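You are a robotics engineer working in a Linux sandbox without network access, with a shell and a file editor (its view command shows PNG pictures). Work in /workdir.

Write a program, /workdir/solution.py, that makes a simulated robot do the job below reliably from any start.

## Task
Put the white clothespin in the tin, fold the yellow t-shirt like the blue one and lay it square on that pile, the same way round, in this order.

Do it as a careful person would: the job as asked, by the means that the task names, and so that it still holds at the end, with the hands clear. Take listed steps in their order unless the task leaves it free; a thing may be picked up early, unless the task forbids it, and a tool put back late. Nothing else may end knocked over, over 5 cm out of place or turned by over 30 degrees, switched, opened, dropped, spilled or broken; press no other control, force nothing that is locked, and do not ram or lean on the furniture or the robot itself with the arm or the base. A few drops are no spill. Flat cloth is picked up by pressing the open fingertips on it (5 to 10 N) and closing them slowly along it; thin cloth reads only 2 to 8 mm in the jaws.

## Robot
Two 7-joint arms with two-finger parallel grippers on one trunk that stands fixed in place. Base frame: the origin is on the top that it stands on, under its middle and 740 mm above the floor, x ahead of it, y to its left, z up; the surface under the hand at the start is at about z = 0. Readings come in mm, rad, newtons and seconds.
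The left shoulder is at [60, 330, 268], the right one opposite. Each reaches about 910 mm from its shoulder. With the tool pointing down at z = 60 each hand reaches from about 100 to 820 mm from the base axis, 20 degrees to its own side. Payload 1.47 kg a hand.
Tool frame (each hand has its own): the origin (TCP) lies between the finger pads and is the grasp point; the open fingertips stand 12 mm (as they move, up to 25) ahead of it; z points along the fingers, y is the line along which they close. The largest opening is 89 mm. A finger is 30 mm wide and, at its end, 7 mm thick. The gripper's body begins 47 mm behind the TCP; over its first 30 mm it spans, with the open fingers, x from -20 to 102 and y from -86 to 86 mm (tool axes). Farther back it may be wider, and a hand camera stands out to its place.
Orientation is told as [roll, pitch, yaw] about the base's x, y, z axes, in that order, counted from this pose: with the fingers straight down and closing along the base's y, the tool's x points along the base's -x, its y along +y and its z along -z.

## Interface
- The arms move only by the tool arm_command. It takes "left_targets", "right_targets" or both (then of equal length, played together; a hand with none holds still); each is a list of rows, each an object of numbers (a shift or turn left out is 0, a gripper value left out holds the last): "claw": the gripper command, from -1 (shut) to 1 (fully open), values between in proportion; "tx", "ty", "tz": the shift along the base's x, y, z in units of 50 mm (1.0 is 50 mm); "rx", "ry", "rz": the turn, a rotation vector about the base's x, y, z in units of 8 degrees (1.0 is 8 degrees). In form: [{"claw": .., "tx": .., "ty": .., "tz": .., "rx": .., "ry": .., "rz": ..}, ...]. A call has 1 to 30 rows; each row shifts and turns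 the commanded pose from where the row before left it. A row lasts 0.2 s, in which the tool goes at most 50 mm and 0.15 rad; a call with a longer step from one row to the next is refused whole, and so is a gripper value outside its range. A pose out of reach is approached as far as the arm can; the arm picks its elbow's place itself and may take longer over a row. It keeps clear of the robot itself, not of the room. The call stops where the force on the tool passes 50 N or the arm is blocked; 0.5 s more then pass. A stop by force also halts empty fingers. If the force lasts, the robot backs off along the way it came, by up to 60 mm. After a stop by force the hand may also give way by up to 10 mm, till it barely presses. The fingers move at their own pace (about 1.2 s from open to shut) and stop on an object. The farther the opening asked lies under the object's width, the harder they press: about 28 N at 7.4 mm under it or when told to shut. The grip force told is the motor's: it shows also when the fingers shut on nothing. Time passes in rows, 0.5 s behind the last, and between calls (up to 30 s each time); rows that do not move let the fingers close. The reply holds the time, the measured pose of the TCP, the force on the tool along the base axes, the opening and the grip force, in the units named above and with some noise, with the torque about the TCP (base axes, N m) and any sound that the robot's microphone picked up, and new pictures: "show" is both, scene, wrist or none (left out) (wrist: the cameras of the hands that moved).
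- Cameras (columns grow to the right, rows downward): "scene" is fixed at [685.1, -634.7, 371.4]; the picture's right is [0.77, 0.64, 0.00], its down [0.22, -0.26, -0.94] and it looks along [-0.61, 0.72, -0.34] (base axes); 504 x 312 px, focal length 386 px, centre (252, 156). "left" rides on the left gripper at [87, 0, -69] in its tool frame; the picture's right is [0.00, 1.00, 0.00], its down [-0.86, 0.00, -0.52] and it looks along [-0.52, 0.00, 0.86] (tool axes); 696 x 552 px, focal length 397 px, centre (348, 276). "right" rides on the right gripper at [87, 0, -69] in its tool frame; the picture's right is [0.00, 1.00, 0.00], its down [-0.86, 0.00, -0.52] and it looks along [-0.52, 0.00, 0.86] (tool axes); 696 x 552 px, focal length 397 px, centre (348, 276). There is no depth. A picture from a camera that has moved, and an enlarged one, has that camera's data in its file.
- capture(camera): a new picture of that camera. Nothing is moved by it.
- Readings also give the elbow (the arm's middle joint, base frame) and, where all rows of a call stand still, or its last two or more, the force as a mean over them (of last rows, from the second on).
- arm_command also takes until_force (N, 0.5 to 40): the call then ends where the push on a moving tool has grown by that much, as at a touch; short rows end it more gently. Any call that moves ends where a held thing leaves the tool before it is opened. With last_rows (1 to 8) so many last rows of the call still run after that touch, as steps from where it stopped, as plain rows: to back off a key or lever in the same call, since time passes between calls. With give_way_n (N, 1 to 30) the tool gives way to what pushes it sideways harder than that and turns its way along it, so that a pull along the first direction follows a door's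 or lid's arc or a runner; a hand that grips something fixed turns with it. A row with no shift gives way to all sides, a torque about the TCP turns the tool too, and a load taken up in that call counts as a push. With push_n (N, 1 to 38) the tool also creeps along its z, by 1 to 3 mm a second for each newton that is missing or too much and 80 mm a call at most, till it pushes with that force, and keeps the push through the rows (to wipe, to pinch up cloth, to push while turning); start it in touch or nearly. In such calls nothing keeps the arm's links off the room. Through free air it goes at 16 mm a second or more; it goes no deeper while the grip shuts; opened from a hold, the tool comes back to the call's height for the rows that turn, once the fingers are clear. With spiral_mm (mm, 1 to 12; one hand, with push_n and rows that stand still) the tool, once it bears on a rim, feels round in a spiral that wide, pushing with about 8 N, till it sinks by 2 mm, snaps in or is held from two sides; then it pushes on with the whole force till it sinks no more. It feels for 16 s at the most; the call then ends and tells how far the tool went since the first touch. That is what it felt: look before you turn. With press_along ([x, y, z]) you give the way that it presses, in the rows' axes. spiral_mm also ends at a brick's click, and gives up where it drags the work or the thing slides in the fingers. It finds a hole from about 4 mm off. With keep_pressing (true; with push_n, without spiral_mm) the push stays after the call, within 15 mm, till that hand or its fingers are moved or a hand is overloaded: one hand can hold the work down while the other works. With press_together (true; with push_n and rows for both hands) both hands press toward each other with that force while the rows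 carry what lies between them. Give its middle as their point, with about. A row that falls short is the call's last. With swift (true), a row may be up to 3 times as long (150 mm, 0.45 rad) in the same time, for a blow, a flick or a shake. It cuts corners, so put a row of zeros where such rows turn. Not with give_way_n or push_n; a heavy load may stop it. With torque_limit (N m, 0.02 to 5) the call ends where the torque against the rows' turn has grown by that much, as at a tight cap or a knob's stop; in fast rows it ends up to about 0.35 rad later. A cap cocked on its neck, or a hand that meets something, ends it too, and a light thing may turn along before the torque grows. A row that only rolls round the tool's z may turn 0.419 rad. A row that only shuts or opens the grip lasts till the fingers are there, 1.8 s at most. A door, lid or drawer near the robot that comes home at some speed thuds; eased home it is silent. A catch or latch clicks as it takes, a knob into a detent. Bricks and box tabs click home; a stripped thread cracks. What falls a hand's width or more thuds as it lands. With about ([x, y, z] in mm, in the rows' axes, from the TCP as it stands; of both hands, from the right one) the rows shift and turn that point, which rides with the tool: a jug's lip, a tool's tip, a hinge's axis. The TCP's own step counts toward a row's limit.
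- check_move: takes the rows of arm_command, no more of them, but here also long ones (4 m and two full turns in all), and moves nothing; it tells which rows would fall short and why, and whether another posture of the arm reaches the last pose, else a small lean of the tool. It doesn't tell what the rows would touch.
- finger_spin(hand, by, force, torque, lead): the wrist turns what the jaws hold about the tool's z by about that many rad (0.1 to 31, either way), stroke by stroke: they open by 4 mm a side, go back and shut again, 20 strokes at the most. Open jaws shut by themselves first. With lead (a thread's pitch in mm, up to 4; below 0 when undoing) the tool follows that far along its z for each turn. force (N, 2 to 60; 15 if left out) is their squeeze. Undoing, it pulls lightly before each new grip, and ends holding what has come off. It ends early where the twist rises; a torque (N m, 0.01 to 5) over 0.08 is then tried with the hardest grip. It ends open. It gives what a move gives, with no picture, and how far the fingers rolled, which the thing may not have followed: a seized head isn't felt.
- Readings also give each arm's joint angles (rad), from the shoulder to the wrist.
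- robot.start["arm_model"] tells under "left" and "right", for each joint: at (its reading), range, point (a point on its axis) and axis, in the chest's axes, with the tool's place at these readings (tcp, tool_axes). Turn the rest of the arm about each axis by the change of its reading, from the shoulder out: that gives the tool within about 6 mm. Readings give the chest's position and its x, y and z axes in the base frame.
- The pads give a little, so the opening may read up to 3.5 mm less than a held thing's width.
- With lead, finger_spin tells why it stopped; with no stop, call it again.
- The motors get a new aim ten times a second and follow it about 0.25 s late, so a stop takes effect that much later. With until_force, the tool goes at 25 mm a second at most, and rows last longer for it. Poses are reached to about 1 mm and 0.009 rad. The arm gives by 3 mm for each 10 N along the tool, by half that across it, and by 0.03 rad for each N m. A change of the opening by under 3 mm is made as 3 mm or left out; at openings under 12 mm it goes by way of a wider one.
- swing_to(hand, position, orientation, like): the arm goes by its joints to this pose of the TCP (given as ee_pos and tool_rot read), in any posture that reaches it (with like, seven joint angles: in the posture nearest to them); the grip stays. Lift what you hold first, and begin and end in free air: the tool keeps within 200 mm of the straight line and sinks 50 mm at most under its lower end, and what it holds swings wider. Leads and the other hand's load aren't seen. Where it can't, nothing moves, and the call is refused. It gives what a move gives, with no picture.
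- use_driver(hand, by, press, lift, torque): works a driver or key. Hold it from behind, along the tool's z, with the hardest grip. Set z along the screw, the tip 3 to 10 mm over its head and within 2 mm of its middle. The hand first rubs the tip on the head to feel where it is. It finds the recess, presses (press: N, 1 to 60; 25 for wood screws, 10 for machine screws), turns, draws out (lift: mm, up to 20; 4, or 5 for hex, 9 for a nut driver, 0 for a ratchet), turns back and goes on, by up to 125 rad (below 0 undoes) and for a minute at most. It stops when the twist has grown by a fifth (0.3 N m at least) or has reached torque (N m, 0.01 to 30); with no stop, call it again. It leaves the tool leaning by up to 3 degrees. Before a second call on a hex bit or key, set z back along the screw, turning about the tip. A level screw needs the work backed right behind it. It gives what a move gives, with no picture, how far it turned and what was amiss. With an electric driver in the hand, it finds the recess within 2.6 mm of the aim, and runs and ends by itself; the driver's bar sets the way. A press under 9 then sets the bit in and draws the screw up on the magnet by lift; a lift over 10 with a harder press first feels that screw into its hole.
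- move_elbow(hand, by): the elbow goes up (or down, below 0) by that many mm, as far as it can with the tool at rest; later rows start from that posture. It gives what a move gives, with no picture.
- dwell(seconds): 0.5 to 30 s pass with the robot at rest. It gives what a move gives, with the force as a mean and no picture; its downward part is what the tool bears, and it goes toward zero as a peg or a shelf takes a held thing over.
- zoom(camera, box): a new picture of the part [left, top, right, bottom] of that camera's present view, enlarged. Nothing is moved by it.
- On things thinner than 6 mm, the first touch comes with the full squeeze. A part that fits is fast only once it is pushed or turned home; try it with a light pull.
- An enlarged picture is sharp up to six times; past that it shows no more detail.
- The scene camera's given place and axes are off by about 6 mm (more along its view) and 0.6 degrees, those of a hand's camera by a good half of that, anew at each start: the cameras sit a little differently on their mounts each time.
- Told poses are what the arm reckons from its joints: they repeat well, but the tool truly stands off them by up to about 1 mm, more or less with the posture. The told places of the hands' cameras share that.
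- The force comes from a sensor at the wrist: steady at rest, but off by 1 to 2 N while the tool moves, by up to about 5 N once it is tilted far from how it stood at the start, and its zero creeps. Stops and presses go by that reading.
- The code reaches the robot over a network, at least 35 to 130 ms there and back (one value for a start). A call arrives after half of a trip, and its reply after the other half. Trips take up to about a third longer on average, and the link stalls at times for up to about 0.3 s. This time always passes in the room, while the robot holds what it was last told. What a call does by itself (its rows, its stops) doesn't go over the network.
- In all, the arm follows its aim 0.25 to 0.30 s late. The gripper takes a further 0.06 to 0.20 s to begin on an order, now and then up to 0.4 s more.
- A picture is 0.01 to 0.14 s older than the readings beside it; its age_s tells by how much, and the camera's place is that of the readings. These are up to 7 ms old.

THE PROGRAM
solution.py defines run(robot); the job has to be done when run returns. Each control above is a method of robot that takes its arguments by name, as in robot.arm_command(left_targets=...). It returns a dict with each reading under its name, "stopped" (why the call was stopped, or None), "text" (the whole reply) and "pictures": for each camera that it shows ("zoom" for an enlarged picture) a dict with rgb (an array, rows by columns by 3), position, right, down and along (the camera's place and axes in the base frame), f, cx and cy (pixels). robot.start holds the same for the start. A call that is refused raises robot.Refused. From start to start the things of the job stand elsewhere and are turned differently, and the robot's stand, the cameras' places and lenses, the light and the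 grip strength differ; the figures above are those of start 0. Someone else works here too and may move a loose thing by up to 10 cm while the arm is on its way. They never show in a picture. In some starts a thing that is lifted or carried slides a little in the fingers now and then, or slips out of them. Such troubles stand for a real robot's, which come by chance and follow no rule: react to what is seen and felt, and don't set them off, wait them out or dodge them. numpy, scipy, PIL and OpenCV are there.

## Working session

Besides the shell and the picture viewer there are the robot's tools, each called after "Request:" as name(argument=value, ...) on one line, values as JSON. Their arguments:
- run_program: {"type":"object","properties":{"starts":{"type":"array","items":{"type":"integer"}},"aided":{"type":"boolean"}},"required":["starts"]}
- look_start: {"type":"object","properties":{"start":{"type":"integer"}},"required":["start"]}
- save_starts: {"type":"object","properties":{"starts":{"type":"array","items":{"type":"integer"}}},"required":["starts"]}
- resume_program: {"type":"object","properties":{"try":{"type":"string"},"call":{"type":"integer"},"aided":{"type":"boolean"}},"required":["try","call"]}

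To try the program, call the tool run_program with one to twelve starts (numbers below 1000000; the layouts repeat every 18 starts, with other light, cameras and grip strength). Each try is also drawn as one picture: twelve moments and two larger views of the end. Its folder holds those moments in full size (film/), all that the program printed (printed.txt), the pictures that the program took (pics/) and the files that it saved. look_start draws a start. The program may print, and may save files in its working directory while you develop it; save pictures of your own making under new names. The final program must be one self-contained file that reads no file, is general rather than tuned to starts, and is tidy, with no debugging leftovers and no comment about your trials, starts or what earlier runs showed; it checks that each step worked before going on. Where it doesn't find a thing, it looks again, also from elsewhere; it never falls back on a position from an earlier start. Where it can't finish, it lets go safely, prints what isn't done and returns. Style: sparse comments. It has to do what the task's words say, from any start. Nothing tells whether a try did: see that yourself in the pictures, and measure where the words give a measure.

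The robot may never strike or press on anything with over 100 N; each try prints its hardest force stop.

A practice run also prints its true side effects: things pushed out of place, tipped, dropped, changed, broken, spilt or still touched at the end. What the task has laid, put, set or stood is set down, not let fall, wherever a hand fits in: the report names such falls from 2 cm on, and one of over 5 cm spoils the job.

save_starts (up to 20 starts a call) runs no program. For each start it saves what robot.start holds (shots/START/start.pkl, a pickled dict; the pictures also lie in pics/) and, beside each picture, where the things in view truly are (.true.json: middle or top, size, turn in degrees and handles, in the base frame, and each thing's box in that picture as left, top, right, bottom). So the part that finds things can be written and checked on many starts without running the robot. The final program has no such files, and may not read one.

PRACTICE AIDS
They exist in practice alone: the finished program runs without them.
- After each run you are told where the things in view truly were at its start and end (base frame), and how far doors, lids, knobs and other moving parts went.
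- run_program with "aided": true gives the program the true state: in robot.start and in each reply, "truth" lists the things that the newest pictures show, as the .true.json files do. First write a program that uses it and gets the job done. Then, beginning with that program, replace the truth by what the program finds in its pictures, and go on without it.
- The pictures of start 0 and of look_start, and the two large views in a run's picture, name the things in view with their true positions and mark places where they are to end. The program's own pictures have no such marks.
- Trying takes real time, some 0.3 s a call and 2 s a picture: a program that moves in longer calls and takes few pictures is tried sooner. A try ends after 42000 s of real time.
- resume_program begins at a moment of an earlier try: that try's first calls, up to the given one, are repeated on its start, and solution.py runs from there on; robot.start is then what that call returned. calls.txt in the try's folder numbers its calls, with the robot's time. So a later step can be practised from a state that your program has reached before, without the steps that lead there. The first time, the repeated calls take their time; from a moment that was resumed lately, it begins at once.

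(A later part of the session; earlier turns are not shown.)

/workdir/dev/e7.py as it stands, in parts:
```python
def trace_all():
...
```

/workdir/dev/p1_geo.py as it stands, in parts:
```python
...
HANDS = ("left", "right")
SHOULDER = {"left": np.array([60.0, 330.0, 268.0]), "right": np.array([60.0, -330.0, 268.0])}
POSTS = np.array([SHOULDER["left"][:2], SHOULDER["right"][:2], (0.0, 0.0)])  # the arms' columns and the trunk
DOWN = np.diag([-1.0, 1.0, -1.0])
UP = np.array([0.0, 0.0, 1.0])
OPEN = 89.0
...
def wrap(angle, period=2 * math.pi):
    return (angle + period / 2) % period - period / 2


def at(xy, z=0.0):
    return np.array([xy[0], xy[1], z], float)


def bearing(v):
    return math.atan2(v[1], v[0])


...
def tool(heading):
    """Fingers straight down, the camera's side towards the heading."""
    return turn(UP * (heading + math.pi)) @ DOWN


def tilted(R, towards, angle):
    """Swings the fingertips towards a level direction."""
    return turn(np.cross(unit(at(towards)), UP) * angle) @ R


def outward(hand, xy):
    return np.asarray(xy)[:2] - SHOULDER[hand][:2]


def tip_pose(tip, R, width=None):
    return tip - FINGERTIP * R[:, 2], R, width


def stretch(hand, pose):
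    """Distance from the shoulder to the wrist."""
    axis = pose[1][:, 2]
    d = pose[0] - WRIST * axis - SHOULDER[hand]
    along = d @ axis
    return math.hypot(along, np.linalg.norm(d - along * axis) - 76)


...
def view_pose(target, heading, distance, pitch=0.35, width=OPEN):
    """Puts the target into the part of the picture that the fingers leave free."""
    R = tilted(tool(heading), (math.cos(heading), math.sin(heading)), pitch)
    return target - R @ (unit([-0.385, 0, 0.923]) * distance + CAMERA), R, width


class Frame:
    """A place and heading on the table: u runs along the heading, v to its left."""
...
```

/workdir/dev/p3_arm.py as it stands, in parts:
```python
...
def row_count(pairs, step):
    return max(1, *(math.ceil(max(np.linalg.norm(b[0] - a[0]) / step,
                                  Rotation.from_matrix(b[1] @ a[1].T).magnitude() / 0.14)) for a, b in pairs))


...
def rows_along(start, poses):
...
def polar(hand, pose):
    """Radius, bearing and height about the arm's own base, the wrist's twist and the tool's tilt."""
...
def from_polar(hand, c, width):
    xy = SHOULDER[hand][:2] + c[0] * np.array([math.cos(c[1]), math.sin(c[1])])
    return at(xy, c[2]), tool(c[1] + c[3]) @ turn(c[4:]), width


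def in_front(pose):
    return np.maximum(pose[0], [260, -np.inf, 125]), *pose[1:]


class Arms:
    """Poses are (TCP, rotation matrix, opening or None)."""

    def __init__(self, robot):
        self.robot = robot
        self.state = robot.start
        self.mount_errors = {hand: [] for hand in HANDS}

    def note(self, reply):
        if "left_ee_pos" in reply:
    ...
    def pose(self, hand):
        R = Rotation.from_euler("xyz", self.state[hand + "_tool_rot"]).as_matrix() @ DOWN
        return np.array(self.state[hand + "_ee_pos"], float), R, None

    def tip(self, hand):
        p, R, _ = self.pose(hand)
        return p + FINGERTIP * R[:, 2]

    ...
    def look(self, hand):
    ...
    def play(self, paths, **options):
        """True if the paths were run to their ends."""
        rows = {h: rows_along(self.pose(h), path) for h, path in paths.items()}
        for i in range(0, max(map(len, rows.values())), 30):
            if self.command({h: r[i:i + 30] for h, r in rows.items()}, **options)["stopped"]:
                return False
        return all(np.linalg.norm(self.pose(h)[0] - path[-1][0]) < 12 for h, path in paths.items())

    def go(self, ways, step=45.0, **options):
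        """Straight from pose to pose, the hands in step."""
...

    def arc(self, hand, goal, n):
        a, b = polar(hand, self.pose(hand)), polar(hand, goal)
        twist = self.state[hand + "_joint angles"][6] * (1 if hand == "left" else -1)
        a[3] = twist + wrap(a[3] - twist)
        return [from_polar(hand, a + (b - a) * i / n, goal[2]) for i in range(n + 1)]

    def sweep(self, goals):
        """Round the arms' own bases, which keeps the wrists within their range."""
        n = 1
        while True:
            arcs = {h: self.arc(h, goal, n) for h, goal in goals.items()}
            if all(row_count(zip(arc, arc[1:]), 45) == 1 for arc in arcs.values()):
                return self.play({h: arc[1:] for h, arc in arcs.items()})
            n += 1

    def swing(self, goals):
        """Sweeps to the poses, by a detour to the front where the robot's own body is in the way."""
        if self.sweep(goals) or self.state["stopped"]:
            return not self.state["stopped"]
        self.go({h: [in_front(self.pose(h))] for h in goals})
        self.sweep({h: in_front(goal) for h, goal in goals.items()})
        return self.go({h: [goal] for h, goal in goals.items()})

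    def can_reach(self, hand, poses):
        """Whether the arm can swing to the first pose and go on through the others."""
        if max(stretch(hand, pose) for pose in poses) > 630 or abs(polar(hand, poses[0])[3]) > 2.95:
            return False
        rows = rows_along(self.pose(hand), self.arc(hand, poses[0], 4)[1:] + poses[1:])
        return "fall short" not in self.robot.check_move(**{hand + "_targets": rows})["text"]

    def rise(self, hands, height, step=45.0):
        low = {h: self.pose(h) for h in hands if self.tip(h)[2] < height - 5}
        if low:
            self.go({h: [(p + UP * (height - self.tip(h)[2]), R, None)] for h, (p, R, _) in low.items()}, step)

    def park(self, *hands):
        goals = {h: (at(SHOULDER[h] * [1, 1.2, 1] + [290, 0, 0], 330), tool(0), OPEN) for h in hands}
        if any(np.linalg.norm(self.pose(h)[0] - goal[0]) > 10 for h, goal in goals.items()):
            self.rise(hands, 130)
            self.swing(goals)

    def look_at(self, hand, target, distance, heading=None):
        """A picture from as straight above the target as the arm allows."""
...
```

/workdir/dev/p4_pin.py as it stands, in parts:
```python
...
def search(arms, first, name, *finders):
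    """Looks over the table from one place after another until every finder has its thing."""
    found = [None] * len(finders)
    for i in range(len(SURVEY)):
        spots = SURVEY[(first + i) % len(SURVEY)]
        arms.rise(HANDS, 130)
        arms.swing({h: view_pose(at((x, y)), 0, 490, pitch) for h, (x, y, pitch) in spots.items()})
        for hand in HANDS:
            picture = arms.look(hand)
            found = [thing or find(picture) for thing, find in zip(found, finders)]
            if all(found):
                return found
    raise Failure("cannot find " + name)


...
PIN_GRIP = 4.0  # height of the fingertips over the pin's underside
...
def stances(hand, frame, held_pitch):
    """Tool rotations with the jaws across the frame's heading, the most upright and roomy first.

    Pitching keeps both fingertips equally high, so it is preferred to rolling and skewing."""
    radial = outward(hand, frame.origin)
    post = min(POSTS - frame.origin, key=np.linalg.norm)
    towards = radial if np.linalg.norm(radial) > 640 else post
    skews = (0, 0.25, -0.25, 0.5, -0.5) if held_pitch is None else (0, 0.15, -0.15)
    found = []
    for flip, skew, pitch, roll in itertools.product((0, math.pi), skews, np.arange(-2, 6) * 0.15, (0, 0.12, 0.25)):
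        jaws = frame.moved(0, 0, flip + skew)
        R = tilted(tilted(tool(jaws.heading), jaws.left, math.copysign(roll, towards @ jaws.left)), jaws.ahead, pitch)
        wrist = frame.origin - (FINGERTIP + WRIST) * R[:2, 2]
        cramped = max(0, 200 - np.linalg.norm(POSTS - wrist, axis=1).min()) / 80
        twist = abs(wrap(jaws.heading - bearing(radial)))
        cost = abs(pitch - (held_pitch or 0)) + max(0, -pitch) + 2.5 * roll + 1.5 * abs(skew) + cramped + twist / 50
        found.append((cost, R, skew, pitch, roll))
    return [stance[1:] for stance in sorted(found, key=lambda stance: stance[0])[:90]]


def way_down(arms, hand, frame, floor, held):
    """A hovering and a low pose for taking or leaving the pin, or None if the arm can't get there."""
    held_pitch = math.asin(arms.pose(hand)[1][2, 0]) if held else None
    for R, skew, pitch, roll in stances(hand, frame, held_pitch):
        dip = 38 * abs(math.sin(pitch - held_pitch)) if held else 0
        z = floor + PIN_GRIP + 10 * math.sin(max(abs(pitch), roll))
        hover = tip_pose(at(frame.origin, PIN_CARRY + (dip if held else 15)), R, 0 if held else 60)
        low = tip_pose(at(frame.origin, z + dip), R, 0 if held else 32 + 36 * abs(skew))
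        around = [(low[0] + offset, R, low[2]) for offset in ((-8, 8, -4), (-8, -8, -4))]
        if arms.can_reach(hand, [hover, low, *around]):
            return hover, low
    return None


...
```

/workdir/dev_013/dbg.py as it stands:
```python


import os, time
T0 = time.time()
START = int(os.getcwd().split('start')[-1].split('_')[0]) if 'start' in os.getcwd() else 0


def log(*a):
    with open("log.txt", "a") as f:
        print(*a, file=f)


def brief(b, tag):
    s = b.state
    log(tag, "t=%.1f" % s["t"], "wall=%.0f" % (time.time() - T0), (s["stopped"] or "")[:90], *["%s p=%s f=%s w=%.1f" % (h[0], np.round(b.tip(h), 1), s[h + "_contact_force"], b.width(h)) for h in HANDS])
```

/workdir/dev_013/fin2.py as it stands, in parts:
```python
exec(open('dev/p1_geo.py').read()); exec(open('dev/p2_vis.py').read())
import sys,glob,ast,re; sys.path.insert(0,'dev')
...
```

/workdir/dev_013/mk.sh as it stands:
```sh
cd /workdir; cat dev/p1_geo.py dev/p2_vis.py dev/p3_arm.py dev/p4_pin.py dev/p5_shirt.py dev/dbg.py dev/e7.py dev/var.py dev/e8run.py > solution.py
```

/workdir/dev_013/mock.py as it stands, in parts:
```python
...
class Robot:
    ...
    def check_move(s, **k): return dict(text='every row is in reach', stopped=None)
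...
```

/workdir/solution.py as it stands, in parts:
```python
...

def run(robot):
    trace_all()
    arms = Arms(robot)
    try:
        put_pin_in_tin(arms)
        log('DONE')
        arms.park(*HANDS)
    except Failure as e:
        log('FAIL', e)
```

```bash
cd /workdir; for s in 78 80 79 77 86 88 73; do echo == $s; grep -E "way_down|SHORT|pick_pin|set_pin|DONE|FAIL" runs/014_start$s/log.txt | cut -c1-520; done; cat runs/014_start78/log.txt | cut -c1-110 | grep -v SHORT | head -60
```

```text
== 78
   way_down left F(117,-227,18) checks 90 None
   pick_pin False
   way_down right F(117,-229,19) checks 28 heading 33 pitch -0.30 roll 0.00
   pick_pin True
   way_down right F(227,322,-57) checks 1 heading -57 pitch -0.30 roll 0.00
   set_pin_down True
DONE
== 80
   way_down left F(92,-206,4) checks 82 heading -176 pitch 0.75 roll -0.18
   pick_pin True
   way_down left F(184,467,-72) checks 1 heading -72 pitch 0.75 roll -0.00
   set_pin_down True
DONE
== 79
   way_down right F(323,-314,24) checks 1 heading 24 pitch 0.00 roll 0.00
   pick_pin True
   way_down right F(55,164,-71) checks 8 heading 109 pitch 0.15 roll -0.00
   set_pin_down True
   SHORT None _grip_force: 0.1 | right_joint angles: [1.745, 0.124, -0.182, 2.26, 0.12, 0.62, -0.422] | right_elbow: [54.0, -241.9, 552.0] | right hand out of reach, approached as far as the arm can: row 2 (row 2: the arm would meet the other arm; short by 32.0 mm and 0.0 rad) | right joints allow a turn about the tool's z of: [0.0, -2.618] | chest position: [-0.2, -0.0, 267.9] | chest axes: [[1.0, 0.0, 0.0], [0.0, 1.0, 0.0], [0.0, 0.0, 1.0]] [[56.0, 160.0, 155.0]]
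   SHORT None ip_force: 0.0 | right_joint angles: [1.74, 0.124, -0.18, 2.258, 0.133, 0.625, -0.431] | right_elbow: [54.0, -241.9, 552.0] | right hand out of reach, approached as far as the arm can: row 1 (row 1: the arm would meet the other arm; short by 20.0 mm and 0.122 rad) | right joints allow a turn about the tool's z of: [0.0, -2.618] | chest position: [-0.2, -0.0, 267.9] | chest axes: [[1.0, 0.0, 0.0], [0.0, 1.0, 0.0], [0.0, 0.0, 1.0]] [[63.0, 90.0, 163.0]]
   SHORT None grip_force: 0.0 | right_joint angles: [1.74, 0.124, -0.18, 2.258, 0.133, 0.623, -0.431] | right_elbow: [54.0, -241.9, 552.0] | right hand out of reach, approached as far as the arm can: row 1 (row 1: the arm would meet the other arm; short by 41.0 mm and 0.0 rad) | right joints allow a turn about the tool's z of: [0.0, -2.618] | chest position: [-0.2, -0.0, 267.9] | chest axes: [[1.0, 0.0, 0.0], [0.0, 1.0, 0.0], [0.0, 0.0, 1.0]] [[260.0, 160.0, 125.0]]
   SHORT None ip_force: 0.0 | right_joint angles: [1.74, 0.124, -0.18, 2.258, 0.133, 0.623, -0.431] | right_elbow: [54.0, -241.9, 552.0] | right hand out of reach, approached as far as the arm can: row 1 (row 1: the arm would meet the other arm; short by 45.0 mm and 0.105 rad) | right joints allow a turn about the tool's z of: [0.0, -2.618] | chest position: [-0.2, -0.0, 267.9] | chest axes: [[1.0, 0.0, 0.0], [0.0, 1.0, 0.0], [0.0, 0.0, 1.0]] [[260.0, 90.0, 163.0]]
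   SHORT None ip_force: 0.2 | right_joint angles: [1.74, 0.124, -0.18, 2.258, 0.133, 0.623, -0.431] | right_elbow: [54.0, -241.9, 552.0] | right hand out of reach, approached as far as the arm can: row 1 (row 1: the arm would meet the other arm; short by 20.0 mm and 0.122 rad) | right joints allow a turn about the tool's z of: [0.0, -2.618] | chest position: [-0.2, -0.0, 267.9] | chest axes: [[1.0, 0.0, 0.0], [0.0, 1.0, 0.0], [0.0, 0.0, 1.0]] [[63.0, 90.0, 163.0]]
DONE
   SHORT None grip_force: 0.0 | right_joint angles: [1.74, 0.124, -0.18, 2.258, 0.133, 0.623, -0.431] | right_elbow: [54.0, -241.9, 552.0] | right hand out of reach, approached as far as the arm can: row 1 (row 1: the arm would meet the other arm; short by 31.0 mm and 0.0 rad) | right joints allow a turn about the tool's z of: [0.0, -2.618] | chest position: [-0.2, -0.0, 267.9] | chest axes: [[1.0, 0.0, 0.0], [0.0, 1.0, 0.0], [0.0, 0.0, 1.0]] [[56.0, 160.0, 155.0]]
   SHORT None 0.133, 0.625, -0.431] | right_elbow: [54.0, -241.9, 552.0] | right hand out of reach, approached as far as the arm can: row 1 (row 1: the arm would meet the other arm; short by 44.0 mm and 0.087 rad) | left joints allow a turn about the tool's z of: [0.0, -2.269] | right joints allow a turn about the tool's z of: [0.0, -2.618] | chest position: [-0.2, -0.0, 267.9] | chest axes: [[1.0, 0.0, 0.0], [0.0, 1.0, 0.0], [0.0, 0.0, 1.0]] [[350.0, 396.0, 330.0], [350.0, -396.0, 330.0]]
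   SHORT None , 0.133, 0.623, -0.431] | right_elbow: [54.0, -241.9, 552.0] | right hand out of reach, approached as far as the arm can: row 1 (row 1: the arm would meet the other arm; short by 41.0 mm and 0.0 rad) | left joints allow a turn about the tool's z of: [0.0, -2.269] | right joints allow a turn about the tool's z of: [0.0, -2.618] | chest position: [-0.2, -0.0, 267.9] | chest axes: [[1.0, 0.0, 0.0], [0.0, 1.0, 0.0], [0.0, 0.0, 1.0]] [[350.0, 395.0, 330.0], [260.0, 160.0, 125.0]]
   SHORT None 0.133, 0.623, -0.431] | right_elbow: [54.0, -241.9, 552.0] | right hand out of reach, approached as far as the arm can: row 1 (row 1: the arm would meet the other arm; short by 44.0 mm and 0.087 rad) | left joints allow a turn about the tool's z of: [0.0, -2.269] | right joints allow a turn about the tool's z of: [0.0, -2.618] | chest position: [-0.2, -0.0, 267.9] | chest axes: [[1.0, 0.0, 0.0], [0.0, 1.0, 0.0], [0.0, 0.0, 1.0]] [[350.0, 396.0, 330.0], [350.0, -396.0, 330.0]]
== 77
   way_down left F(44,97,87) checks 1 heading -93 pitch 0.15 roll -0.00
   pick_pin True
   way_down left F(110,599,90) checks 1 heading 90 pitch 0.15 roll -0.00
   set_pin_down True
DONE
== 86
   way_down left F(65,-177,-1) checks 4 heading 179 pitch 0.30 roll -0.11
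   pick_pin True
   way_down left F(236,402,64) checks 1 heading -116 pitch 0.30 roll -0.00
   set_pin_down True
DONE
== 88
   way_down left F(73,-89,-32) checks 1 heading 148 pitch 0.30 roll -0.00
   pick_pin True
   way_down left F(199,371,-76) checks 1 heading -76 pitch 0.45 roll -0.00
   set_pin_down True
DONE
== 73
   way_down left F(112,-160,52) checks 5 heading 52 pitch -0.15 roll 0.00
   pick_pin True
   way_down left F(204,381,-76) checks 1 heading 104 pitch -0.15 roll -0.12
   set_pin_down True
DONE
5.4 w19   l [305, 330, 367] f=[0.2, -0.3, -0.2] w=88.9 r [306, -200, 367] f=[0.2, -0.3, -0.1] w=88.9
   find_pin None
   find_tin Tin(F(234,332,-57) 126x88 lane -9)
   find_pin F(115,-228,17)
8.0 w34   r [350, -396, 306] f=[0.0, -0.2, -0.2] w=88.9
10.1 w44   l [223, 332, 157] f=[0.1, 0.0, 0.1] w=88.9
   find_tin Tin(F(235,329,-57) 124x86 lane -9)
14.8 w65   l [112, -189, 132] f=[0.1, 0.1, -0.2] w=88.9
   find_pin F(117,-227,18)
   way_down left F(117,-227,18) checks 90 None
   pick_pin False
24.2 w191   l [306, 331, 365] f=[-0.2, 0.3, -0.1] w=88.9 r [305, -200, 366] f=[0.0, 0.1, -0.1] w=88.9
   find_pin None
   find_tin Tin(F(235,331,-57) 126x88 lane -9)
   find_pin F(115,-229,17)
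25.8 w197   l [350, 396, 305] f=[0.3, 0.0, -0.2] w=88.9
29.5 w207   r [225, 294, 152] f=[-0.4, 0.0, 0.6] w=88.9
   find_tin Tin(F(234,327,-57) 126x86 lane -9)
32.8 w221   r [120, -218, 135] f=[0.2, 0.0, -0.2] w=88.9
   find_pin F(117,-229,19)
   way_down right F(117,-229,19) checks 28 heading 33 pitch -0.30 roll 0.00
35.8 w246   r [117, -229, 72] f=[0.2, 0.2, -0.4] w=59.8
   find_pin F(114,-230,18)
38.8 w255   r [114, -231, 39] f=[-0.2, 0.1, -0.3] w=40.9
41.0 w260 ['until_force']  r [114, -231, 7] f=[0.2, 0.2, -0.2] w=40.9
42.4 w264   r [114, -231, 7] f=[0.0, 0.2, -0.5] w=15.0
44.4 w270   r [114, -229, 55] f=[-0.1, 0.0, -0.3] w=15.0
   pick_pin True
   way_down right F(227,322,-57) checks 1 heading -57 pitch -0.30 roll 0.00
49.4 w284   r [227, 321, 58] f=[-0.5, 0.7, -0.6] w=15.0
   find_tin Tin(F(231,329,-57) 130x89 lane -10)
51.1 w291   r [226, 322, 55] f=[-0.7, -0.1, 0.0] w=15.0
53.3 w296 ['until_force']  r [227, 323, 21] f=[-0.6, 0.3, -0.2] w=15.0
55.2 w301 ['until_force'] stopped in row 7 (right hand): the force on the tool changed by as much as was a r [
56.4 w304   r [227, 323, 13] f=[-0.4, 0.2, 0.3] w=25.5
57.6 w307   r [226, 322, 56] f=[-0.6, -0.2, -0.4] w=25.5
   set_pin_down True
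58.8 w309   r [227, 322, 130] f=[-0.7, 0.4, 0.0] w=25.5
63.1 w317   r [224, 290, 151] f=[-0.5, 0.1, 0.4] w=88.9
   find_pin F(230,318,-58)
   find_tin Tin(F(235,327,-57) 126x87 lane -9)
   pin_is_in_tin True
DONE
68.5 w329   l [350, 396, 305] f=[-0.1, 0.0, 0.1] w=88.9 r [350, -395, 307] f=[-0.3, -0.1, -0.3] w=88.9
```

```bash
cd /workdir; cat > dev/ed.py <<'E'
def sub(f,a,b):
    f='/workdir/dev/'+f; s=open(f).read(); assert s.count(a)==1,(f,a,s.count(a)); open(f,'w').write(s.replace(a,b))
def between(f,a,b,new):
    f='/workdir/dev/'+f; s=open(f).read(); i=s.index(a); j=s.index(b,i) if b else len(s); open(f,'w').write(s[:i]+new+s[j:])
E
python3 - <<'E'
import sys; sys.path.insert(0,'dev')
from ed import *
between('p3_arm.py','    def sweep(self, goals):','    def can_reach','''    def sweep(self, goals):
        """Round the arms' own bases, which keeps the wrists within their range."""
        for n in itertools.count(1):
            arcs = {h: self.arc(h, goal, n) for h, goal in goals.items()}
            if all(row_count(zip(arc, arc[1:]), 45) == 1 for arc in arcs.values()):
                break
        arrived = self.play({h: arc[1:] for h, arc in arcs.items()})
        if arrived:
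            self.ways_in.update(arcs)
        return arrived

    def back_out(self, hand):
        """From between the robot's posts to the front, the way it came in."""
        way = [(p, R, None) for p, R, _ in reversed(self.ways_in.pop(hand, []))]
        if way and self.pose(hand)[0][0] < FRONT:
            inside = len(list(itertools.takewhile(lambda pose: pose[0][0] < FRONT, way)))
            self.go({hand: way[:inside + 1]})
        self.go({hand: [in_front(self.pose(hand))]})

    def swing(self, goals):
        """Sweeps to the poses, by a detour to the front where the robot's own body is in the way."""
        if self.sweep(goals) or self.state["stopped"]:
            return not self.state["stopped"]
        for hand in goals:
            self.back_out(hand)
        self.sweep({h: in_front(goal) for h, goal in goals.items()})
        return self.sweep(goals)

''')
sub('p3_arm.py','[260, -np.inf, 125]','[FRONT, -np.inf, 125]')
sub('p1_geo.py','DOWN = np.diag','FRONT = 220.0  # from here on the hands are clear of them\nDOWN = np.diag')
sub('p3_arm.py','        self.mount_errors = {hand: [] for hand in HANDS}\n','        self.mount_errors = {hand: [] for hand in HANDS}\n        self.ways_in = {}\n')
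sub('p4_pin.py','R = tilted(tilted(tool(jaws.heading), jaws.left, math.copysign(roll, towards @ jaws.left)), jaws.ahead, pitch)','R = tilted(tilted(tool(jaws.heading), jaws.ahead, pitch), jaws.left, math.copysign(roll, towards @ jaws.left))')
sub('p4_pin.py','[:90]]',']')
sub('p4_pin.py','''    held_pitch = math.asin(arms.pose(hand)[1][2, 0]) if held else None
''','''    rises = arms.pose(hand)[1][2]
    held_pitch = math.atan2(rises[0], -rises[2]) if held else None
''')
sub('p4_pin.py','((-8, 8, -4), (-8, -8, -4))','((-4, 4, -4), (-4, -4, -4))')
open('dev/e9run.py','w').write('''

def run(robot):
    trace_all()
    arms = Arms(robot)
    P = {6: (116, -228, 18), 8: (93, -205, 4)}[START % 18]
    hand = HANDS[START // 18 % 2]
    frame = Frame(P[:2], math.radians(P[2]))
    arms.park(*HANDS)
    arms.look_at(hand, at(frame.origin, 10), 240)
    for i, (R, skew, pitch, roll) in enumerate(stances(hand, frame, None)):
        z = PIN_GRIP + 10 * math.sin(max(abs(pitch), roll))
        res = []
        for w in (32 + 36 * abs(skew), 60):
            hover = tip_pose(at(frame.origin, 71), R, w)
            low = tip_pose(at(frame.origin, z), R, 32 + 36 * abs(skew))
            around = [(low[0] + offset, R, low[2]) for offset in ((-4, 4, -4), (-4, -4, -4))]
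            res.append(arms.can_reach(hand, [hover, low, *around]))
            if not res[-1]: break
        if res[0]: log(hand, i, 'heading %.0f skew %.2f pitch %.2f roll %.2f' % (math.degrees(bearing(R[:, 0])), skew, pitch, roll), res)
        elif i % 20 == 0:
            t = robot.check_move(**{hand + "_targets": rows_along(arms.pose(hand), arms.arc(hand, hover, 4)[1:] + [low])})["text"]
            log('  no', i, 'heading %.0f skew %.2f pitch %.2f roll %.2f' % (math.degrees(bearing(R[:, 0])), skew, pitch, roll), t[:260])
''')
E
cat dev/p1_geo.py dev/p2_vis.py dev/p3_arm.py dev/p4_pin.py dev/dbg.py dev/e7.py dev/e9run.py > solution.py
```

```text
(no output)
```

Request:
run_program(starts=[6,24,8,26], aided=true)

```text
start 6: the program ran to its end; ended at 32 s after 256 calls; force stops 0; side effects: none; picture: runs/015_start6/film.png
truly, at the start (base frame, mm): white clothespin middle [116.0, -228.0, 8.0], turned 18.0 degrees; tin top [234.0, 327.0, 4.0], turned -57.0 degrees; yellow t-shirt middle [416.0, -39.0, 2.0], its own corners (two of the hem, then the upper outer ends) [[166.0, 98.0, 2.0], [206.0, -233.0, 2.0], [561.0, -276.0, 3.0], [499.0, 225.0, 3.0]], the middle of its top edge [617.0, -15.0, 2.0], 100% lying open; red tin middle [234.0, 327.0, 18.0], turned -57.0 degrees; pink clothespin middle [250.0, 350.0, 12.0], turned -54.0 degrees; spout cup middle [235.0, -378.0, 14.0], turned -90.0 degrees; folded blue t-shirt middle [474.0, 380.0, 31.0], turned -88.0 degrees; drinking disc middle [375.0, -443.0, 11.0], turned -90.0 degrees; folded green t-shirt middle [473.0, 384.0, 10.0], turned -91.0 degrees; pump cover middle [220.0, -452.0, 15.0], turned -90.0 degrees
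truly, at the end (base frame, mm): white clothespin middle [116.0, -228.0, 8.0], turned 18.0 degrees; tin top [234.0, 327.0, 4.0], turned -57.0 degrees; yellow t-shirt middle [416.0, -39.0, 2.0], its own corners (two of the hem, then the upper outer ends) [[166.0, 98.0, 2.0], [206.0, -233.0, 2.0], [561.0, -276.0, 3.0], [499.0, 225.0, 3.0]], the middle of its top edge [617.0, -15.0, 2.0], 100% lying open; spout cup middle [235.0, -378.0, 14.0], turned -90.0 degrees; pump cover middle [220.0, -452.0, 15.0], turned -90.0 degrees; drinking disc middle [375.0, -443.0, 11.0], turned -90.0 degrees; pump motor middle [225.0, -515.0, 11.0], turned -90.0 degrees; fountain bowl middle [310.0, -650.0, 30.0], turned -90.0 degrees

start 24: the program ran to its end; ended at 22 s after 267 calls; force stops 0; side effects: none; picture: runs/015_start24/film.png
truly, at the start (base frame, mm): white clothespin middle [116.0, -228.0, 8.0], turned 18.0 degrees; tin top [234.0, 327.0, 4.0], turned -57.0 degrees; yellow t-shirt middle [416.0, -39.0, 2.0], its own corners (two of the hem, then the upper outer ends) [[166.0, 98.0, 2.0], [206.0, -233.0, 2.0], [561.0, -276.0, 3.0], [499.0, 225.0, 3.0]], the middle of its top edge [617.0, -15.0, 2.0], 100% lying open; spout cup middle [235.0, -378.0, 14.0], turned -90.0 degrees; drinking disc middle [375.0, -443.0, 11.0], turned -90.0 degrees; red tin middle [234.0, 327.0, 18.0], turned -57.0 degrees; folded blue t-shirt middle [474.0, 380.0, 31.0], turned -88.0 degrees; pink clothespin middle [250.0, 350.0, 12.0], turned -54.0 degrees; pump cover middle [220.0, -452.0, 15.0], turned -90.0 degrees; folded green t-shirt middle [473.0, 384.0, 10.0], turned -91.0 degrees
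truly, at the end (base frame, mm): white clothespin middle [116.0, -228.0, 8.0], turned 18.0 degrees; tin top [234.0, 327.0, 4.0], turned -57.0 degrees; yellow t-shirt middle [416.0, -39.0, 2.0], its own corners (two of the hem, then the upper outer ends) [[166.0, 98.0, 2.0], [206.0, -233.0, 2.0], [561.0, -276.0, 3.0], [499.0, 225.0, 3.0]], the middle of its top edge [617.0, -15.0, 2.0], 100% lying open; spout cup middle [235.0, -378.0, 14.0], turned -90.0 degrees; pump cover middle [220.0, -452.0, 15.0], turned -90.0 degrees; folded blue t-shirt middle [474.0, 380.0, 31.0], turned -88.0 degrees; pink clothespin middle [250.0, 350.0, 12.0], turned -54.0 degrees; folded green t-shirt middle [473.0, 384.0, 10.0], turned -91.0 degrees; red tin middle [234.0, 327.0, 18.0], turned -57.0 degrees; pump motor middle [225.0, -515.0, 11.0], turned -90.0 degrees; drinking disc middle [375.0, -443.0, 11.0], turned -90.0 degrees

start 8: the program ran to its end; ended at 23 s after 271 calls; force stops 0; side effects: none; picture: runs/015_start8/film.png
truly, at the start (base frame, mm): white clothespin middle [93.0, -205.0, 8.0], turned -176.0 degrees; tin top [192.0, 471.0, 4.0], turned -72.0 degrees; yellow t-shirt middle [414.0, 75.0, 2.0], its own corners (two of the hem, then the upper outer ends) [[166.0, 215.0, 2.0], [202.0, -116.0, 2.0], [555.0, -164.0, 3.0], [500.0, 338.0, 3.0]], the middle of its top edge [616.0, 97.0, 2.0], 100% lying open; folded blue t-shirt middle [472.0, 471.0, 31.0], turned -94.0 degrees; folded green t-shirt middle [470.0, 470.0, 10.0], turned -97.0 degrees; pink clothespin middle [214.0, 488.0, 12.0], turned -69.0 degrees; red tin middle [192.0, 471.0, 18.0], turned -72.0 degrees; spout cup middle [235.0, -278.0, 14.0], turned -90.0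 degrees; drinking disc middle [375.0, -343.0, 11.0], turned -90.0 degrees
truly, at the end (base frame, mm): white clothespin middle [93.0, -205.0, 8.0], turned -176.0 degrees; tin top [192.0, 471.0, 4.0], turned -72.0 degrees; yellow t-shirt middle [414.0, 75.0, 2.0], its own corners (two of the hem, then the upper outer ends) [[166.0, 215.0, 2.0], [202.0, -116.0, 2.0], [555.0, -164.0, 3.0], [500.0, 338.0, 3.0]], the middle of its top edge [616.0, 97.0, 2.0], 100% lying open; spout cup middle [235.0, -278.0, 14.0], turned -90.0 degrees; pump cover middle [220.0, -352.0, 15.0], turned -90.0 degrees; drinking disc middle [375.0, -343.0, 11.0], turned -90.0 degrees; pump motor middle [225.0, -415.0, 11.0], turned -90.0 degrees; fountain bowl middle [310.0, -550.0, 30.0], turned -90.0 degrees; fountain leaflet middle [604.0, -600.0, 133.0], turned -90.0 degrees

start 26: the program ran to its end; ended at 23 s after 279 calls; force stops 0; side effects: none; picture: runs/015_start26/film.png
truly, at the start (base frame, mm): white clothespin middle [93.0, -205.0, 8.0], turned -176.0 degrees; tin top [192.0, 470.0, 4.0], turned -72.0 degrees; yellow t-shirt middle [414.0, 74.0, 2.0], its own corners (two of the hem, then the upper outer ends) [[166.0, 215.0, 2.0], [202.0, -116.0, 2.0], [555.0, -164.0, 3.0], [500.0, 337.0, 3.0]], the middle of its top edge [616.0, 96.0, 2.0], 100% lying open; folded blue t-shirt middle [472.0, 470.0, 31.0], turned -94.0 degrees; folded green t-shirt middle [470.0, 469.0, 10.0], turned -97.0 degrees; red tin middle [192.0, 470.0, 18.0], turned -72.0 degrees; pink clothespin middle [214.0, 488.0, 12.0], turned -69.0 degrees; spout cup middle [235.0, -278.0, 14.0], turned -90.0 degrees; drinking disc middle [375.0, -343.0, 11.0], turned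 -90.0 degrees
truly, at the end (base frame, mm): white clothespin middle [93.0, -205.0, 8.0], turned -176.0 degrees; tin top [192.0, 470.0, 4.0], turned -72.0 degrees; yellow t-shirt middle [414.0, 74.0, 2.0], its own corners (two of the hem, then the upper outer ends) [[166.0, 215.0, 2.0], [202.0, -116.0, 2.0], [555.0, -164.0, 3.0], [500.0, 337.0, 3.0]], the middle of its top edge [616.0, 96.0, 2.0], 100% lying open; spout cup middle [235.0, -278.0, 14.0], turned -90.0 degrees; pump cover middle [220.0, -352.0, 15.0], turned -90.0 degrees; pump motor middle [225.0, -415.0, 11.0], turned -90.0 degrees; folded blue t-shirt middle [472.0, 470.0, 31.0], turned -94.0 degrees; folded green t-shirt middle [470.0, 469.0, 10.0], turned -97.0 degrees; drinking disc middle [375.0, -343.0, 11.0], turned -90.0 degrees; pink clothespin middle [214.0, 488.0, 12.0], turned -69.0 degrees; red tin middle [192.0, 470.0, 18.0], turned -72.0 degrees; fountain bowl middle [310.0, -550.0, 30.0], turned -90.0 degrees
```

```bash
cd /workdir; for s in 6 24 8 26; do echo == $s $(grep -c "^left\|^right" runs/015_start$s/log.txt); grep "^left\|^right" runs/015_start$s/log.txt | head -12;  grep "^  no" runs/015_start$s/log.txt | head -4; done
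```

```text
== 6 1
left 83 heading -133 skew 0.50 pitch 0.75 roll 0.00 [True, True]
  no 0 heading -162 skew 0.00 pitch 0.45 roll 0.00 left hand would fall short: row 1, 2, 3, 4, 5 (row 1: the arm would meet the other arm; short by 14.0 mm and 0.262 rad; another posture of the arm reaches the last pose)
  no 20 heading -162 skew 0.00 pitch 0.00 roll 0.25 left hand would fall short: row 1, 2, 3, 4, 5 (row 1: the arm would meet the other arm; short by 15.0 mm and 0.297 rad; no clear posture reaches the last pose from here; it does with the tool turned by [-0.244, -0.087, 0.0] rad about the base axes)
  no 40 heading -149 skew 0.25 pitch 0.15 roll 0.12 left hand would fall short: row 1, 2, 3, 4, 5 (row 1: the arm would meet the other arm; short by 14.0 mm and 0.227 rad; no clear posture reaches the last pose from here; it does with the tool turned by [-0.227, -0.14, 0.035] rad about the base axes)
  no 60 heading 4 skew -0.25 pitch 0.00 roll 0.12 left hand would fall short: row 2, 3, 4, 5 (row 2: the arm would meet the other arm; short by 3.0 mm and 0.052 rad; no clear posture reaches the last pose from here)
== 24 8
right 30 heading 32 skew 0.25 pitch -0.30 roll 0.00 [True, True]
right 45 heading 30 skew 0.25 pitch -0.30 roll 0.12 [True, True]
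right 66 heading 47 skew 0.50 pitch -0.30 roll 0.00 [True, True]
right 72 heading 30 skew 0.25 pitch -0.15 roll 0.25 [True, True]
right 96 heading 28 skew 0.25 pitch -0.30 roll 0.25 [True, True]
right 104 heading 45 skew 0.50 pitch -0.30 roll 0.12 [True, True]
right 158 heading 45 skew 0.50 pitch -0.15 roll 0.25 [True, True]
right 197 heading 42 skew 0.50 pitch -0.30 roll 0.25 [True, True]
  no 0 heading -162 skew 0.00 pitch 0.45 roll 0.00 right hand would fall short: row 2, 3, 4, 5 (row 2: the arm would meet the robot's body; short by 18.0 mm and 0.663 rad; another posture of the arm reaches the last pose)
  no 20 heading -150 skew 0.25 pitch 0.30 roll 0.12 right hand would fall short: row 2, 3, 4, 5 (row 2: the arm would meet the robot's body; short by 9.0 mm and 0.367 rad; another posture of the arm reaches the last pose)
  no 40 heading -133 skew 0.50 pitch 0.45 roll 0.00 right hand would fall short: row 2, 3, 4, 5 (row 2: the arm would meet the robot's body; short by 18.0 mm and 0.785 rad; another posture of the arm reaches the last pose)
  no 60 heading 169 skew -0.50 pitch 0.60 roll 0.00 right hand would fall short: row 1, 2, 3, 4, 5 (row 1: the arm would meet the robot's body; short by 4.0 mm and 0.105 rad; no clear posture reaches the last pose from here)
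== 8 14
left 27 heading 178 skew 0.00 pitch 0.75 roll 0.12 [True, True]
left 85 heading 171 skew 0.00 pitch 0.75 roll 0.25 [True, True]
left 89 heading -168 skew 0.25 pitch 0.75 roll 0.12 [True, True]
left 155 heading -175 skew 0.25 pitch 0.75 roll 0.25 [True, True]
left 157 heading 157 skew -0.25 pitch 0.75 roll 0.25 [True, True]
left 165 heading -154 skew 0.50 pitch 0.75 roll 0.12 [True, True]
left 201 heading -160 skew 0.50 pitch 0.75 roll 0.25 [True, True]
left 215 heading -4 skew -0.25 pitch 0.45 roll 0.25 [True, True]
left 219 heading -1 skew -0.25 pitch 0.60 roll 0.25 [True, True]
left 231 heading -20 skew -0.50 pitch 0.60 roll 0.12 [True, True]
left 232 heading -20 skew -0.50 pitch 0.30 roll 0.25 [True, True]
left 235 heading -18 skew -0.50 pitch 0.75 roll 0.12 [True, True]
  no 0 heading -176 skew 0.00 pitch 0.45 roll 0.00 left hand would fall short: row 1, 2, 3, 4, 5 (row 1: the arm would meet the other arm; short by 6.0 mm and 0.105 rad; another posture of the arm reaches the last pose)
  no 20 heading 2 skew 0.00 pitch -0.30 roll 0.12 left hand would fall short: row 1, 2, 3, 4, 5 (row 1: the arm would meet the other arm; short by 13.0 mm and 0.244 rad; another posture of the arm reaches the last pose)
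  no 40 heading 4 skew 0.00 pitch 0.15 roll 0.00 left hand would fall short: row 1, 2, 3, 4, 5 (row 1: the arm would meet the other arm; short by 10.0 mm and 0.175 rad; no clear posture reaches the last pose from here; it does with the tool turned by [-0.524, -0.035, -0.087] rad about the base axes)
  no 60 heading 169 skew -0.25 pitch 0.15 roll 0.12 left hand would fall short: row 1, 2, 3, 4, 5 (row 1: the arm would meet the other arm; short by 11.0 mm and 0.227 rad; no clear posture reaches the last pose from here; it does with the tool turned by [-0.262, 0.052, 0.035] rad about the base axes)
== 26 24
right 31 heading 4 skew 0.00 pitch 0.00 roll 0.25 [True, True]
right 32 heading 2 skew 0.00 pitch -0.15 roll 0.25 [True, True]
right 47 heading 18 skew 0.25 pitch -0.30 roll 0.00 [True, True]
right 60 heading -0 skew 0.00 pitch -0.30 roll 0.25 [True, True]
right 68 heading 16 skew 0.25 pitch -0.30 roll 0.12 [True, True]
right 77 heading -10 skew -0.25 pitch 0.00 roll 0.25 [True, True]
right 78 heading 170 skew -0.25 pitch 0.00 roll 0.25 [True, True]
right 83 heading 33 skew 0.50 pitch -0.30 roll 0.00 [True, True]
right 103 heading 18 skew 0.25 pitch 0.00 roll 0.25 [True, True]
right 110 heading 155 skew -0.50 pitch 0.00 roll 0.25 [True, True]
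right 120 heading 32 skew 0.50 pitch -0.15 roll 0.12 [True, True]
right 139 heading 31 skew 0.50 pitch -0.30 roll 0.12 [True, True]
  no 0 heading -176 skew 0.00 pitch 0.45 roll 0.00 right hand would fall short: row 2, 3, 4, 5 (row 2: joint 2, 4 at its end (1 is at the shoulder); short by 8.0 mm and 0.192 rad; another posture of the arm reaches the last pose)
  no 20 heading 2 skew 0.00 pitch -0.30 roll 0.12 every row is in reach
  no 40 heading 7 skew 0.00 pitch 0.45 roll 0.12 right hand would fall short: row 3, 4, 5 (row 3: the arm would meet the robot's body; short by 4.0 mm and 0.087 rad; no clear posture reaches the last pose from here; it does with the tool turned by [-0.227, -0.035, -0.105] rad about the base axes)
  no 80 heading -11 skew -0.25 pitch -0.15 roll 0.12 right hand would fall short: row 4, 5 (row 4: the arm would meet the robot's body; short by 8.0 mm and 0.192 rad; no clear posture reaches the last pose from here; it does with the tool turned by [-0.209, -0.14, 0.052] rad about the base axes)
```

```bash
cd /workdir; python3 - <<'E'
import sys; sys.path.insert(0,'dev')
from ed import *
between('p3_arm.py','def in_front(pose):','class Arms','''def in_front(pose):
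    """Where a pose between the robot's posts is entered from and left to."""
    p = pose[0].copy()
    if np.linalg.norm(POSTS - p[:2], axis=1).min() < 210:
        p[0] = max(p[0], FRONT)
    return p, pose[1], pose[2]


''')
sub('p3_arm.py','        self.ways_in = {}\n','')
between('p3_arm.py','    def arc(self, hand',None,'''    def route(self, hand, goal, n):
        """Round the arm's own base in n steps, which keeps the wrist within its range."""
        a, b = polar(hand, in_front(self.pose(hand))), polar(hand, in_front(goal))
        twist = self.state[hand + "_joint angles"][6] * (1 if hand == "left" else -1)
        a[3] = twist + wrap(a[3] - twist)
        return [from_polar(hand, a + (b - a) * i / n, goal[2]) for i in range(n + 1)] + [goal]

    def swing(self, goals):
        for n in itertools.count(1):
            routes = {h: self.route(h, goal, n) for h, goal in goals.items()}
            if all(row_count(zip(route, route[1:-1]), 45) == 1 for route in routes.values()):
                return self.go(routes)

    def can_reach(self, hand, poses):
        """Whether the arm can swing to the first pose and go on through the others."""
        if max(stretch(hand, pose) for pose in poses) > 630 or abs(polar(hand, poses[0])[3]) > 2.95:
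            return False
        rows = rows_along(self.pose(hand), self.route(hand, poses[0], 8) + poses[1:])
        return "fall short" not in self.robot.check_move(**{hand + "_targets": rows})["text"]

    def rise(self, hands, height, step=45.0):
        low = {h: self.pose(h) for h in hands if self.tip(h)[2] < height - 5}
        if low:
            self.go({h: [(p + UP * (height - self.tip(h)[2]), R, None)] for h, (p, R, _) in low.items()}, step)

    def get_clear(self, *hands):
        self.rise(hands, 55)
        cramped = [h for h in hands if self.tip(h)[2] < 125 and in_front(self.pose(h))[0][0] > self.pose(h)[0][0]]
        if cramped:
            self.go({h: [in_front(self.pose(h))] for h in cramped})
        self.rise(hands, 130)

    def park(self, *hands):
        goals = {h: (at(SHOULDER[h] * [1, 1.2, 1] + [290, 0, 0], 330), tool(0), OPEN) for h in hands}
        if any(np.linalg.norm(self.pose(h)[0] - goal[0]) > 10 for h, goal in goals.items()):
            self.get_clear(*hands)
            self.swing(goals)

    def look_at(self, hand, target, distance, heading=None):
        """A picture from as straight above the target as the arm allows."""
        self.get_clear(hand)
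        radial = bearing(outward(hand, target))
        for way in (radial,) if heading is None else (heading, radial):
            for pitch in (0.35, 0.55, 0.15, -0.05, -0.25, 0.75):
                pose = view_pose(target, way, distance, pitch)
                if self.can_reach(hand, [pose]):
                    self.swing({hand: pose})
                    return self.look(hand)
        return None
''')
sub('p4_pin.py','        arms.rise(HANDS, 130)\n','        arms.get_clear(*HANDS)\n')
sub('p1_geo.py','FRONT = 220.0','FRONT = 240.0')
open('dev/e9run.py','w').write('''

def run(robot):
    trace_all()
    arms = Arms(robot)
    jobs = {0: [('left', 116, -228, 18), ('right', 116, -228, 18)], 1: [('left', 93, -205, 4), ('right', 54, 165, -71)], 2: [('left', 54, 165, -71), ('left', 45, 98, -93)], 3: [('left', 65, -178, -2), ('left', 73, -89, 149)]}[START // 18]
    for hand, *P in jobs:
        frame = Frame(P[:2], math.radians(P[2]))
        arms.park(*HANDS)
        log('JOB', hand, P, bool(arms.look_at(hand, at(frame.origin, 10), 240)))
        good = []
        for i, (R, skew, pitch, roll) in enumerate(stances(hand, frame, None)[:110]):
            z = PIN_GRIP + 10 * math.sin(max(abs(pitch), roll))
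            hover = tip_pose(at(frame.origin, 71), R, 60)
            low = tip_pose(at(frame.origin, z), R, 32 + 36 * abs(skew))
            around = [(low[0] + offset, R, low[2]) for offset in ((-4, 4, -4), (-4, -4, -4))]
            if arms.can_reach(hand, [hover, low, *around]):
                good.append('%d:(%.0f s%.2f p%.2f r%.2f)' % (i, math.degrees(bearing(R[:, 0])), skew, pitch, roll))
                if len(good) == 8: break
            elif i in (0, 3):
                t = robot.check_move(**{hand + "_targets": rows_along(arms.pose(hand), arms.route(hand, hover, 8) + [low])})["text"]
                log('  no', i, 'heading %.0f skew %.2f pitch %.2f roll %.2f' % (math.degrees(bearing(R[:, 0])), skew, pitch, roll), t[27:200])
        log('  GOOD', *good)
    arms.park(*HANDS)
''')
E
cat dev/p1_geo.py dev/p2_vis.py dev/p3_arm.py dev/p4_pin.py dev/dbg.py dev/e7.py dev/e9run.py > solution.py
```

```text
(no output)
```

Request:
run_program(starts=[7,25,43,61], aided=true)

```text
start 7: the program ran to its end; ended at 25 s after 72 calls; force stops 0; side effects: none; picture: runs/016_start7/film.png
truly, at the start (base frame, mm): white clothespin middle [323.0, -314.0, 8.0], turned 24.0 degrees; yellow t-shirt middle [366.0, -89.0, 2.0], its own corners (two of the hem, then the upper outer ends) [[116.0, 48.0, 2.0], [156.0, -283.0, 2.0], [511.0, -326.0, 3.0], [449.0, 175.0, 3.0]], the middle of its top edge [567.0, -65.0, 2.0], 100% lying open; folded blue t-shirt middle [407.0, 299.0, 31.0], turned -75.0 degrees; folded green t-shirt middle [405.0, 308.0, 10.0], turned -78.0 degrees; drinking disc middle [325.0, -493.0, 11.0], turned -90.0 degrees; spout cup middle [185.0, -428.0, 14.0], turned -90.0 degrees; pump cover middle [170.0, -502.0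, 15.0], turned -90.0 degrees; red tin middle [62.0, 167.0, 18.0], turned -71.0 degrees
truly, at the end (base frame, mm): white clothespin middle [323.0, -314.0, 8.0], turned 24.0 degrees; yellow t-shirt middle [366.0, -89.0, 2.0], its own corners (two of the hem, then the upper outer ends) [[116.0, 48.0, 2.0], [156.0, -283.0, 2.0], [511.0, -326.0, 3.0], [449.0, 175.0, 3.0]], the middle of its top edge [567.0, -65.0, 2.0], 100% lying open; folded blue t-shirt middle [407.0, 299.0, 31.0], turned -75.0 degrees; folded green t-shirt middle [405.0, 308.0, 10.0], turned -78.0 degrees; drinking disc middle [325.0, -493.0, 11.0], turned -90.0 degrees; spout cup middle [185.0, -428.0, 14.0], turned -90.0 degrees; pump cover middle [170.0, -502.0, 15.0], turned -90.0 degrees; pump motor middle [175.0, -565.0, 11.0], turned -90.0 degrees; fountain bowl middle [260.0, -700.0, 30.0], turned -90.0 degrees

start 25: the program ran to its end; ended at 36 s after 66 calls; force stops 0; side effects: none; picture: runs/016_start25/film.png
truly, at the start (base frame, mm): white clothespin middle [323.0, -314.0, 8.0], turned 24.0 degrees; yellow t-shirt middle [366.0, -89.0, 2.0], its own corners (two of the hem, then the upper outer ends) [[116.0, 48.0, 2.0], [156.0, -283.0, 2.0], [511.0, -326.0, 3.0], [449.0, 175.0, 3.0]], the middle of its top edge [567.0, -65.0, 2.0], 100% lying open; folded blue t-shirt middle [407.0, 299.0, 31.0], turned -75.0 degrees; folded green t-shirt middle [405.0, 308.0, 10.0], turned -78.0 degrees; drinking disc middle [325.0, -493.0, 11.0], turned -90.0 degrees; spout cup middle [185.0, -428.0, 14.0], turned -90.0 degrees
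truly, at the end (base frame, mm): white clothespin middle [323.0, -314.0, 8.0], turned 24.0 degrees; yellow t-shirt middle [366.0, -89.0, 2.0], its own corners (two of the hem, then the upper outer ends) [[116.0, 48.0, 2.0], [156.0, -283.0, 2.0], [511.0, -326.0, 3.0], [449.0, 175.0, 3.0]], the middle of its top edge [567.0, -65.0, 2.0], 100% lying open; folded blue t-shirt middle [407.0, 299.0, 31.0], turned -75.0 degrees; folded green t-shirt middle [405.0, 308.0, 10.0], turned -78.0 degrees; drinking disc middle [325.0, -493.0, 11.0], turned -90.0 degrees; spout cup middle [185.0, -428.0, 14.0], turned -90.0 degrees; pump cover middle [170.0, -502.0, 15.0], turned -90.0 degrees; pump motor middle [175.0, -565.0, 11.0], turned -90.0 degrees; fountain bowl middle [260.0, -700.0, 30.0], turned -90.0 degrees

start 43: the program ran to its end; ended at 32 s after 74 calls; force stops 0; side effects: none; picture: runs/016_start43/film.png
truly, at the start (base frame, mm): white clothespin middle [323.0, -314.0, 8.0], turned 24.0 degrees; tin top [62.0, 167.0, 4.0], turned -71.0 degrees; yellow t-shirt middle [366.0, -89.0, 2.0], its own corners (two of the hem, then the upper outer ends) [[116.0, 48.0, 2.0], [157.0, -283.0, 2.0], [511.0, -326.0, 3.0], [449.0, 175.0, 3.0]], the middle of its top edge [567.0, -65.0, 2.0], 100% lying open; drinking disc middle [325.0, -493.0, 11.0], turned -90.0 degrees; folded blue t-shirt middle [406.0, 299.0, 31.0], turned -75.0 degrees; spout cup middle [185.0, -428.0, 14.0], turned -90.0 degrees; folded green t-shirt middle [405.0, 308.0, 10.0], turned -78.0 degrees; pump cover middle [170.0, -502.0, 15.0], turned -90.0 degrees; pump motor middle [175.0, -565.0, 11.0], turned -90.0 degrees; fountain leaflet middle [554.0, -750.0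, 133.0], turned -90.0 degrees; fountain bowl middle [260.0, -700.0, 30.0], turned -90.0 degrees
truly, at the end (base frame, mm): white clothespin middle [323.0, -314.0, 8.0], turned 24.0 degrees; tin top [62.0, 167.0, 4.0], turned -71.0 degrees; yellow t-shirt middle [366.0, -89.0, 2.0], its own corners (two of the hem, then the upper outer ends) [[116.0, 48.0, 2.0], [157.0, -283.0, 2.0], [511.0, -326.0, 3.0], [449.0, 175.0, 3.0]], the middle of its top edge [567.0, -65.0, 2.0], 100% lying open; folded blue t-shirt middle [406.0, 299.0, 31.0], turned -75.0 degrees; folded green t-shirt middle [405.0, 308.0, 10.0], turned -78.0 degrees; drinking disc middle [325.0, -493.0, 11.0], turned -90.0 degrees; spout cup middle [185.0, -428.0, 14.0], turned -90.0 degrees; pump cover middle [170.0, -502.0, 15.0], turned -90.0 degrees; pump motor middle [175.0, -565.0, 11.0], turned -90.0 degrees; fountain bowl middle [260.0, -700.0, 30.0], turned -90.0 degrees

start 61: the program ran to its end; ended at 30 s after 45 calls; force stops 0; side effects: none; picture: runs/016_start61/film.png
truly, at the start (base frame, mm): white clothespin middle [323.0, -314.0, 8.0], turned 24.0 degrees; yellow t-shirt middle [366.0, -89.0, 2.0], its own corners (two of the hem, then the upper outer ends) [[116.0, 48.0, 2.0], [156.0, -283.0, 2.0], [511.0, -326.0, 3.0], [449.0, 175.0, 3.0]], the middle of its top edge [567.0, -65.0, 2.0], 100% lying open; drinking disc middle [325.0, -493.0, 11.0], turned -90.0 degrees; spout cup middle [185.0, -428.0, 14.0], turned -90.0 degrees; folded blue t-shirt middle [407.0, 299.0, 31.0], turned -75.0 degrees; folded green t-shirt middle [405.0, 308.0, 10.0], turned -78.0 degrees; pump cover middle [170.0, -502.0, 15.0], turned -90.0 degrees
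truly, at the end (base frame, mm): white clothespin middle [323.0, -314.0, 8.0], turned 24.0 degrees; yellow t-shirt middle [366.0, -89.0, 2.0], its own corners (two of the hem, then the upper outer ends) [[116.0, 48.0, 2.0], [156.0, -283.0, 2.0], [511.0, -326.0, 3.0], [449.0, 175.0, 3.0]], the middle of its top edge [567.0, -65.0, 2.0], 100% lying open; folded blue t-shirt middle [407.0, 299.0, 31.0], turned -75.0 degrees; folded green t-shirt middle [405.0, 308.0, 10.0], turned -78.0 degrees; drinking disc middle [325.0, -493.0, 11.0], turned -90.0 degrees; spout cup middle [185.0, -428.0, 14.0], turned -90.0 degrees; pump cover middle [170.0, -502.0, 15.0], turned -90.0 degrees; pump motor middle [175.0, -565.0, 11.0], turned -90.0 degrees; fountain bowl middle [260.0, -700.0, 30.0], turned -90.0 degrees
```

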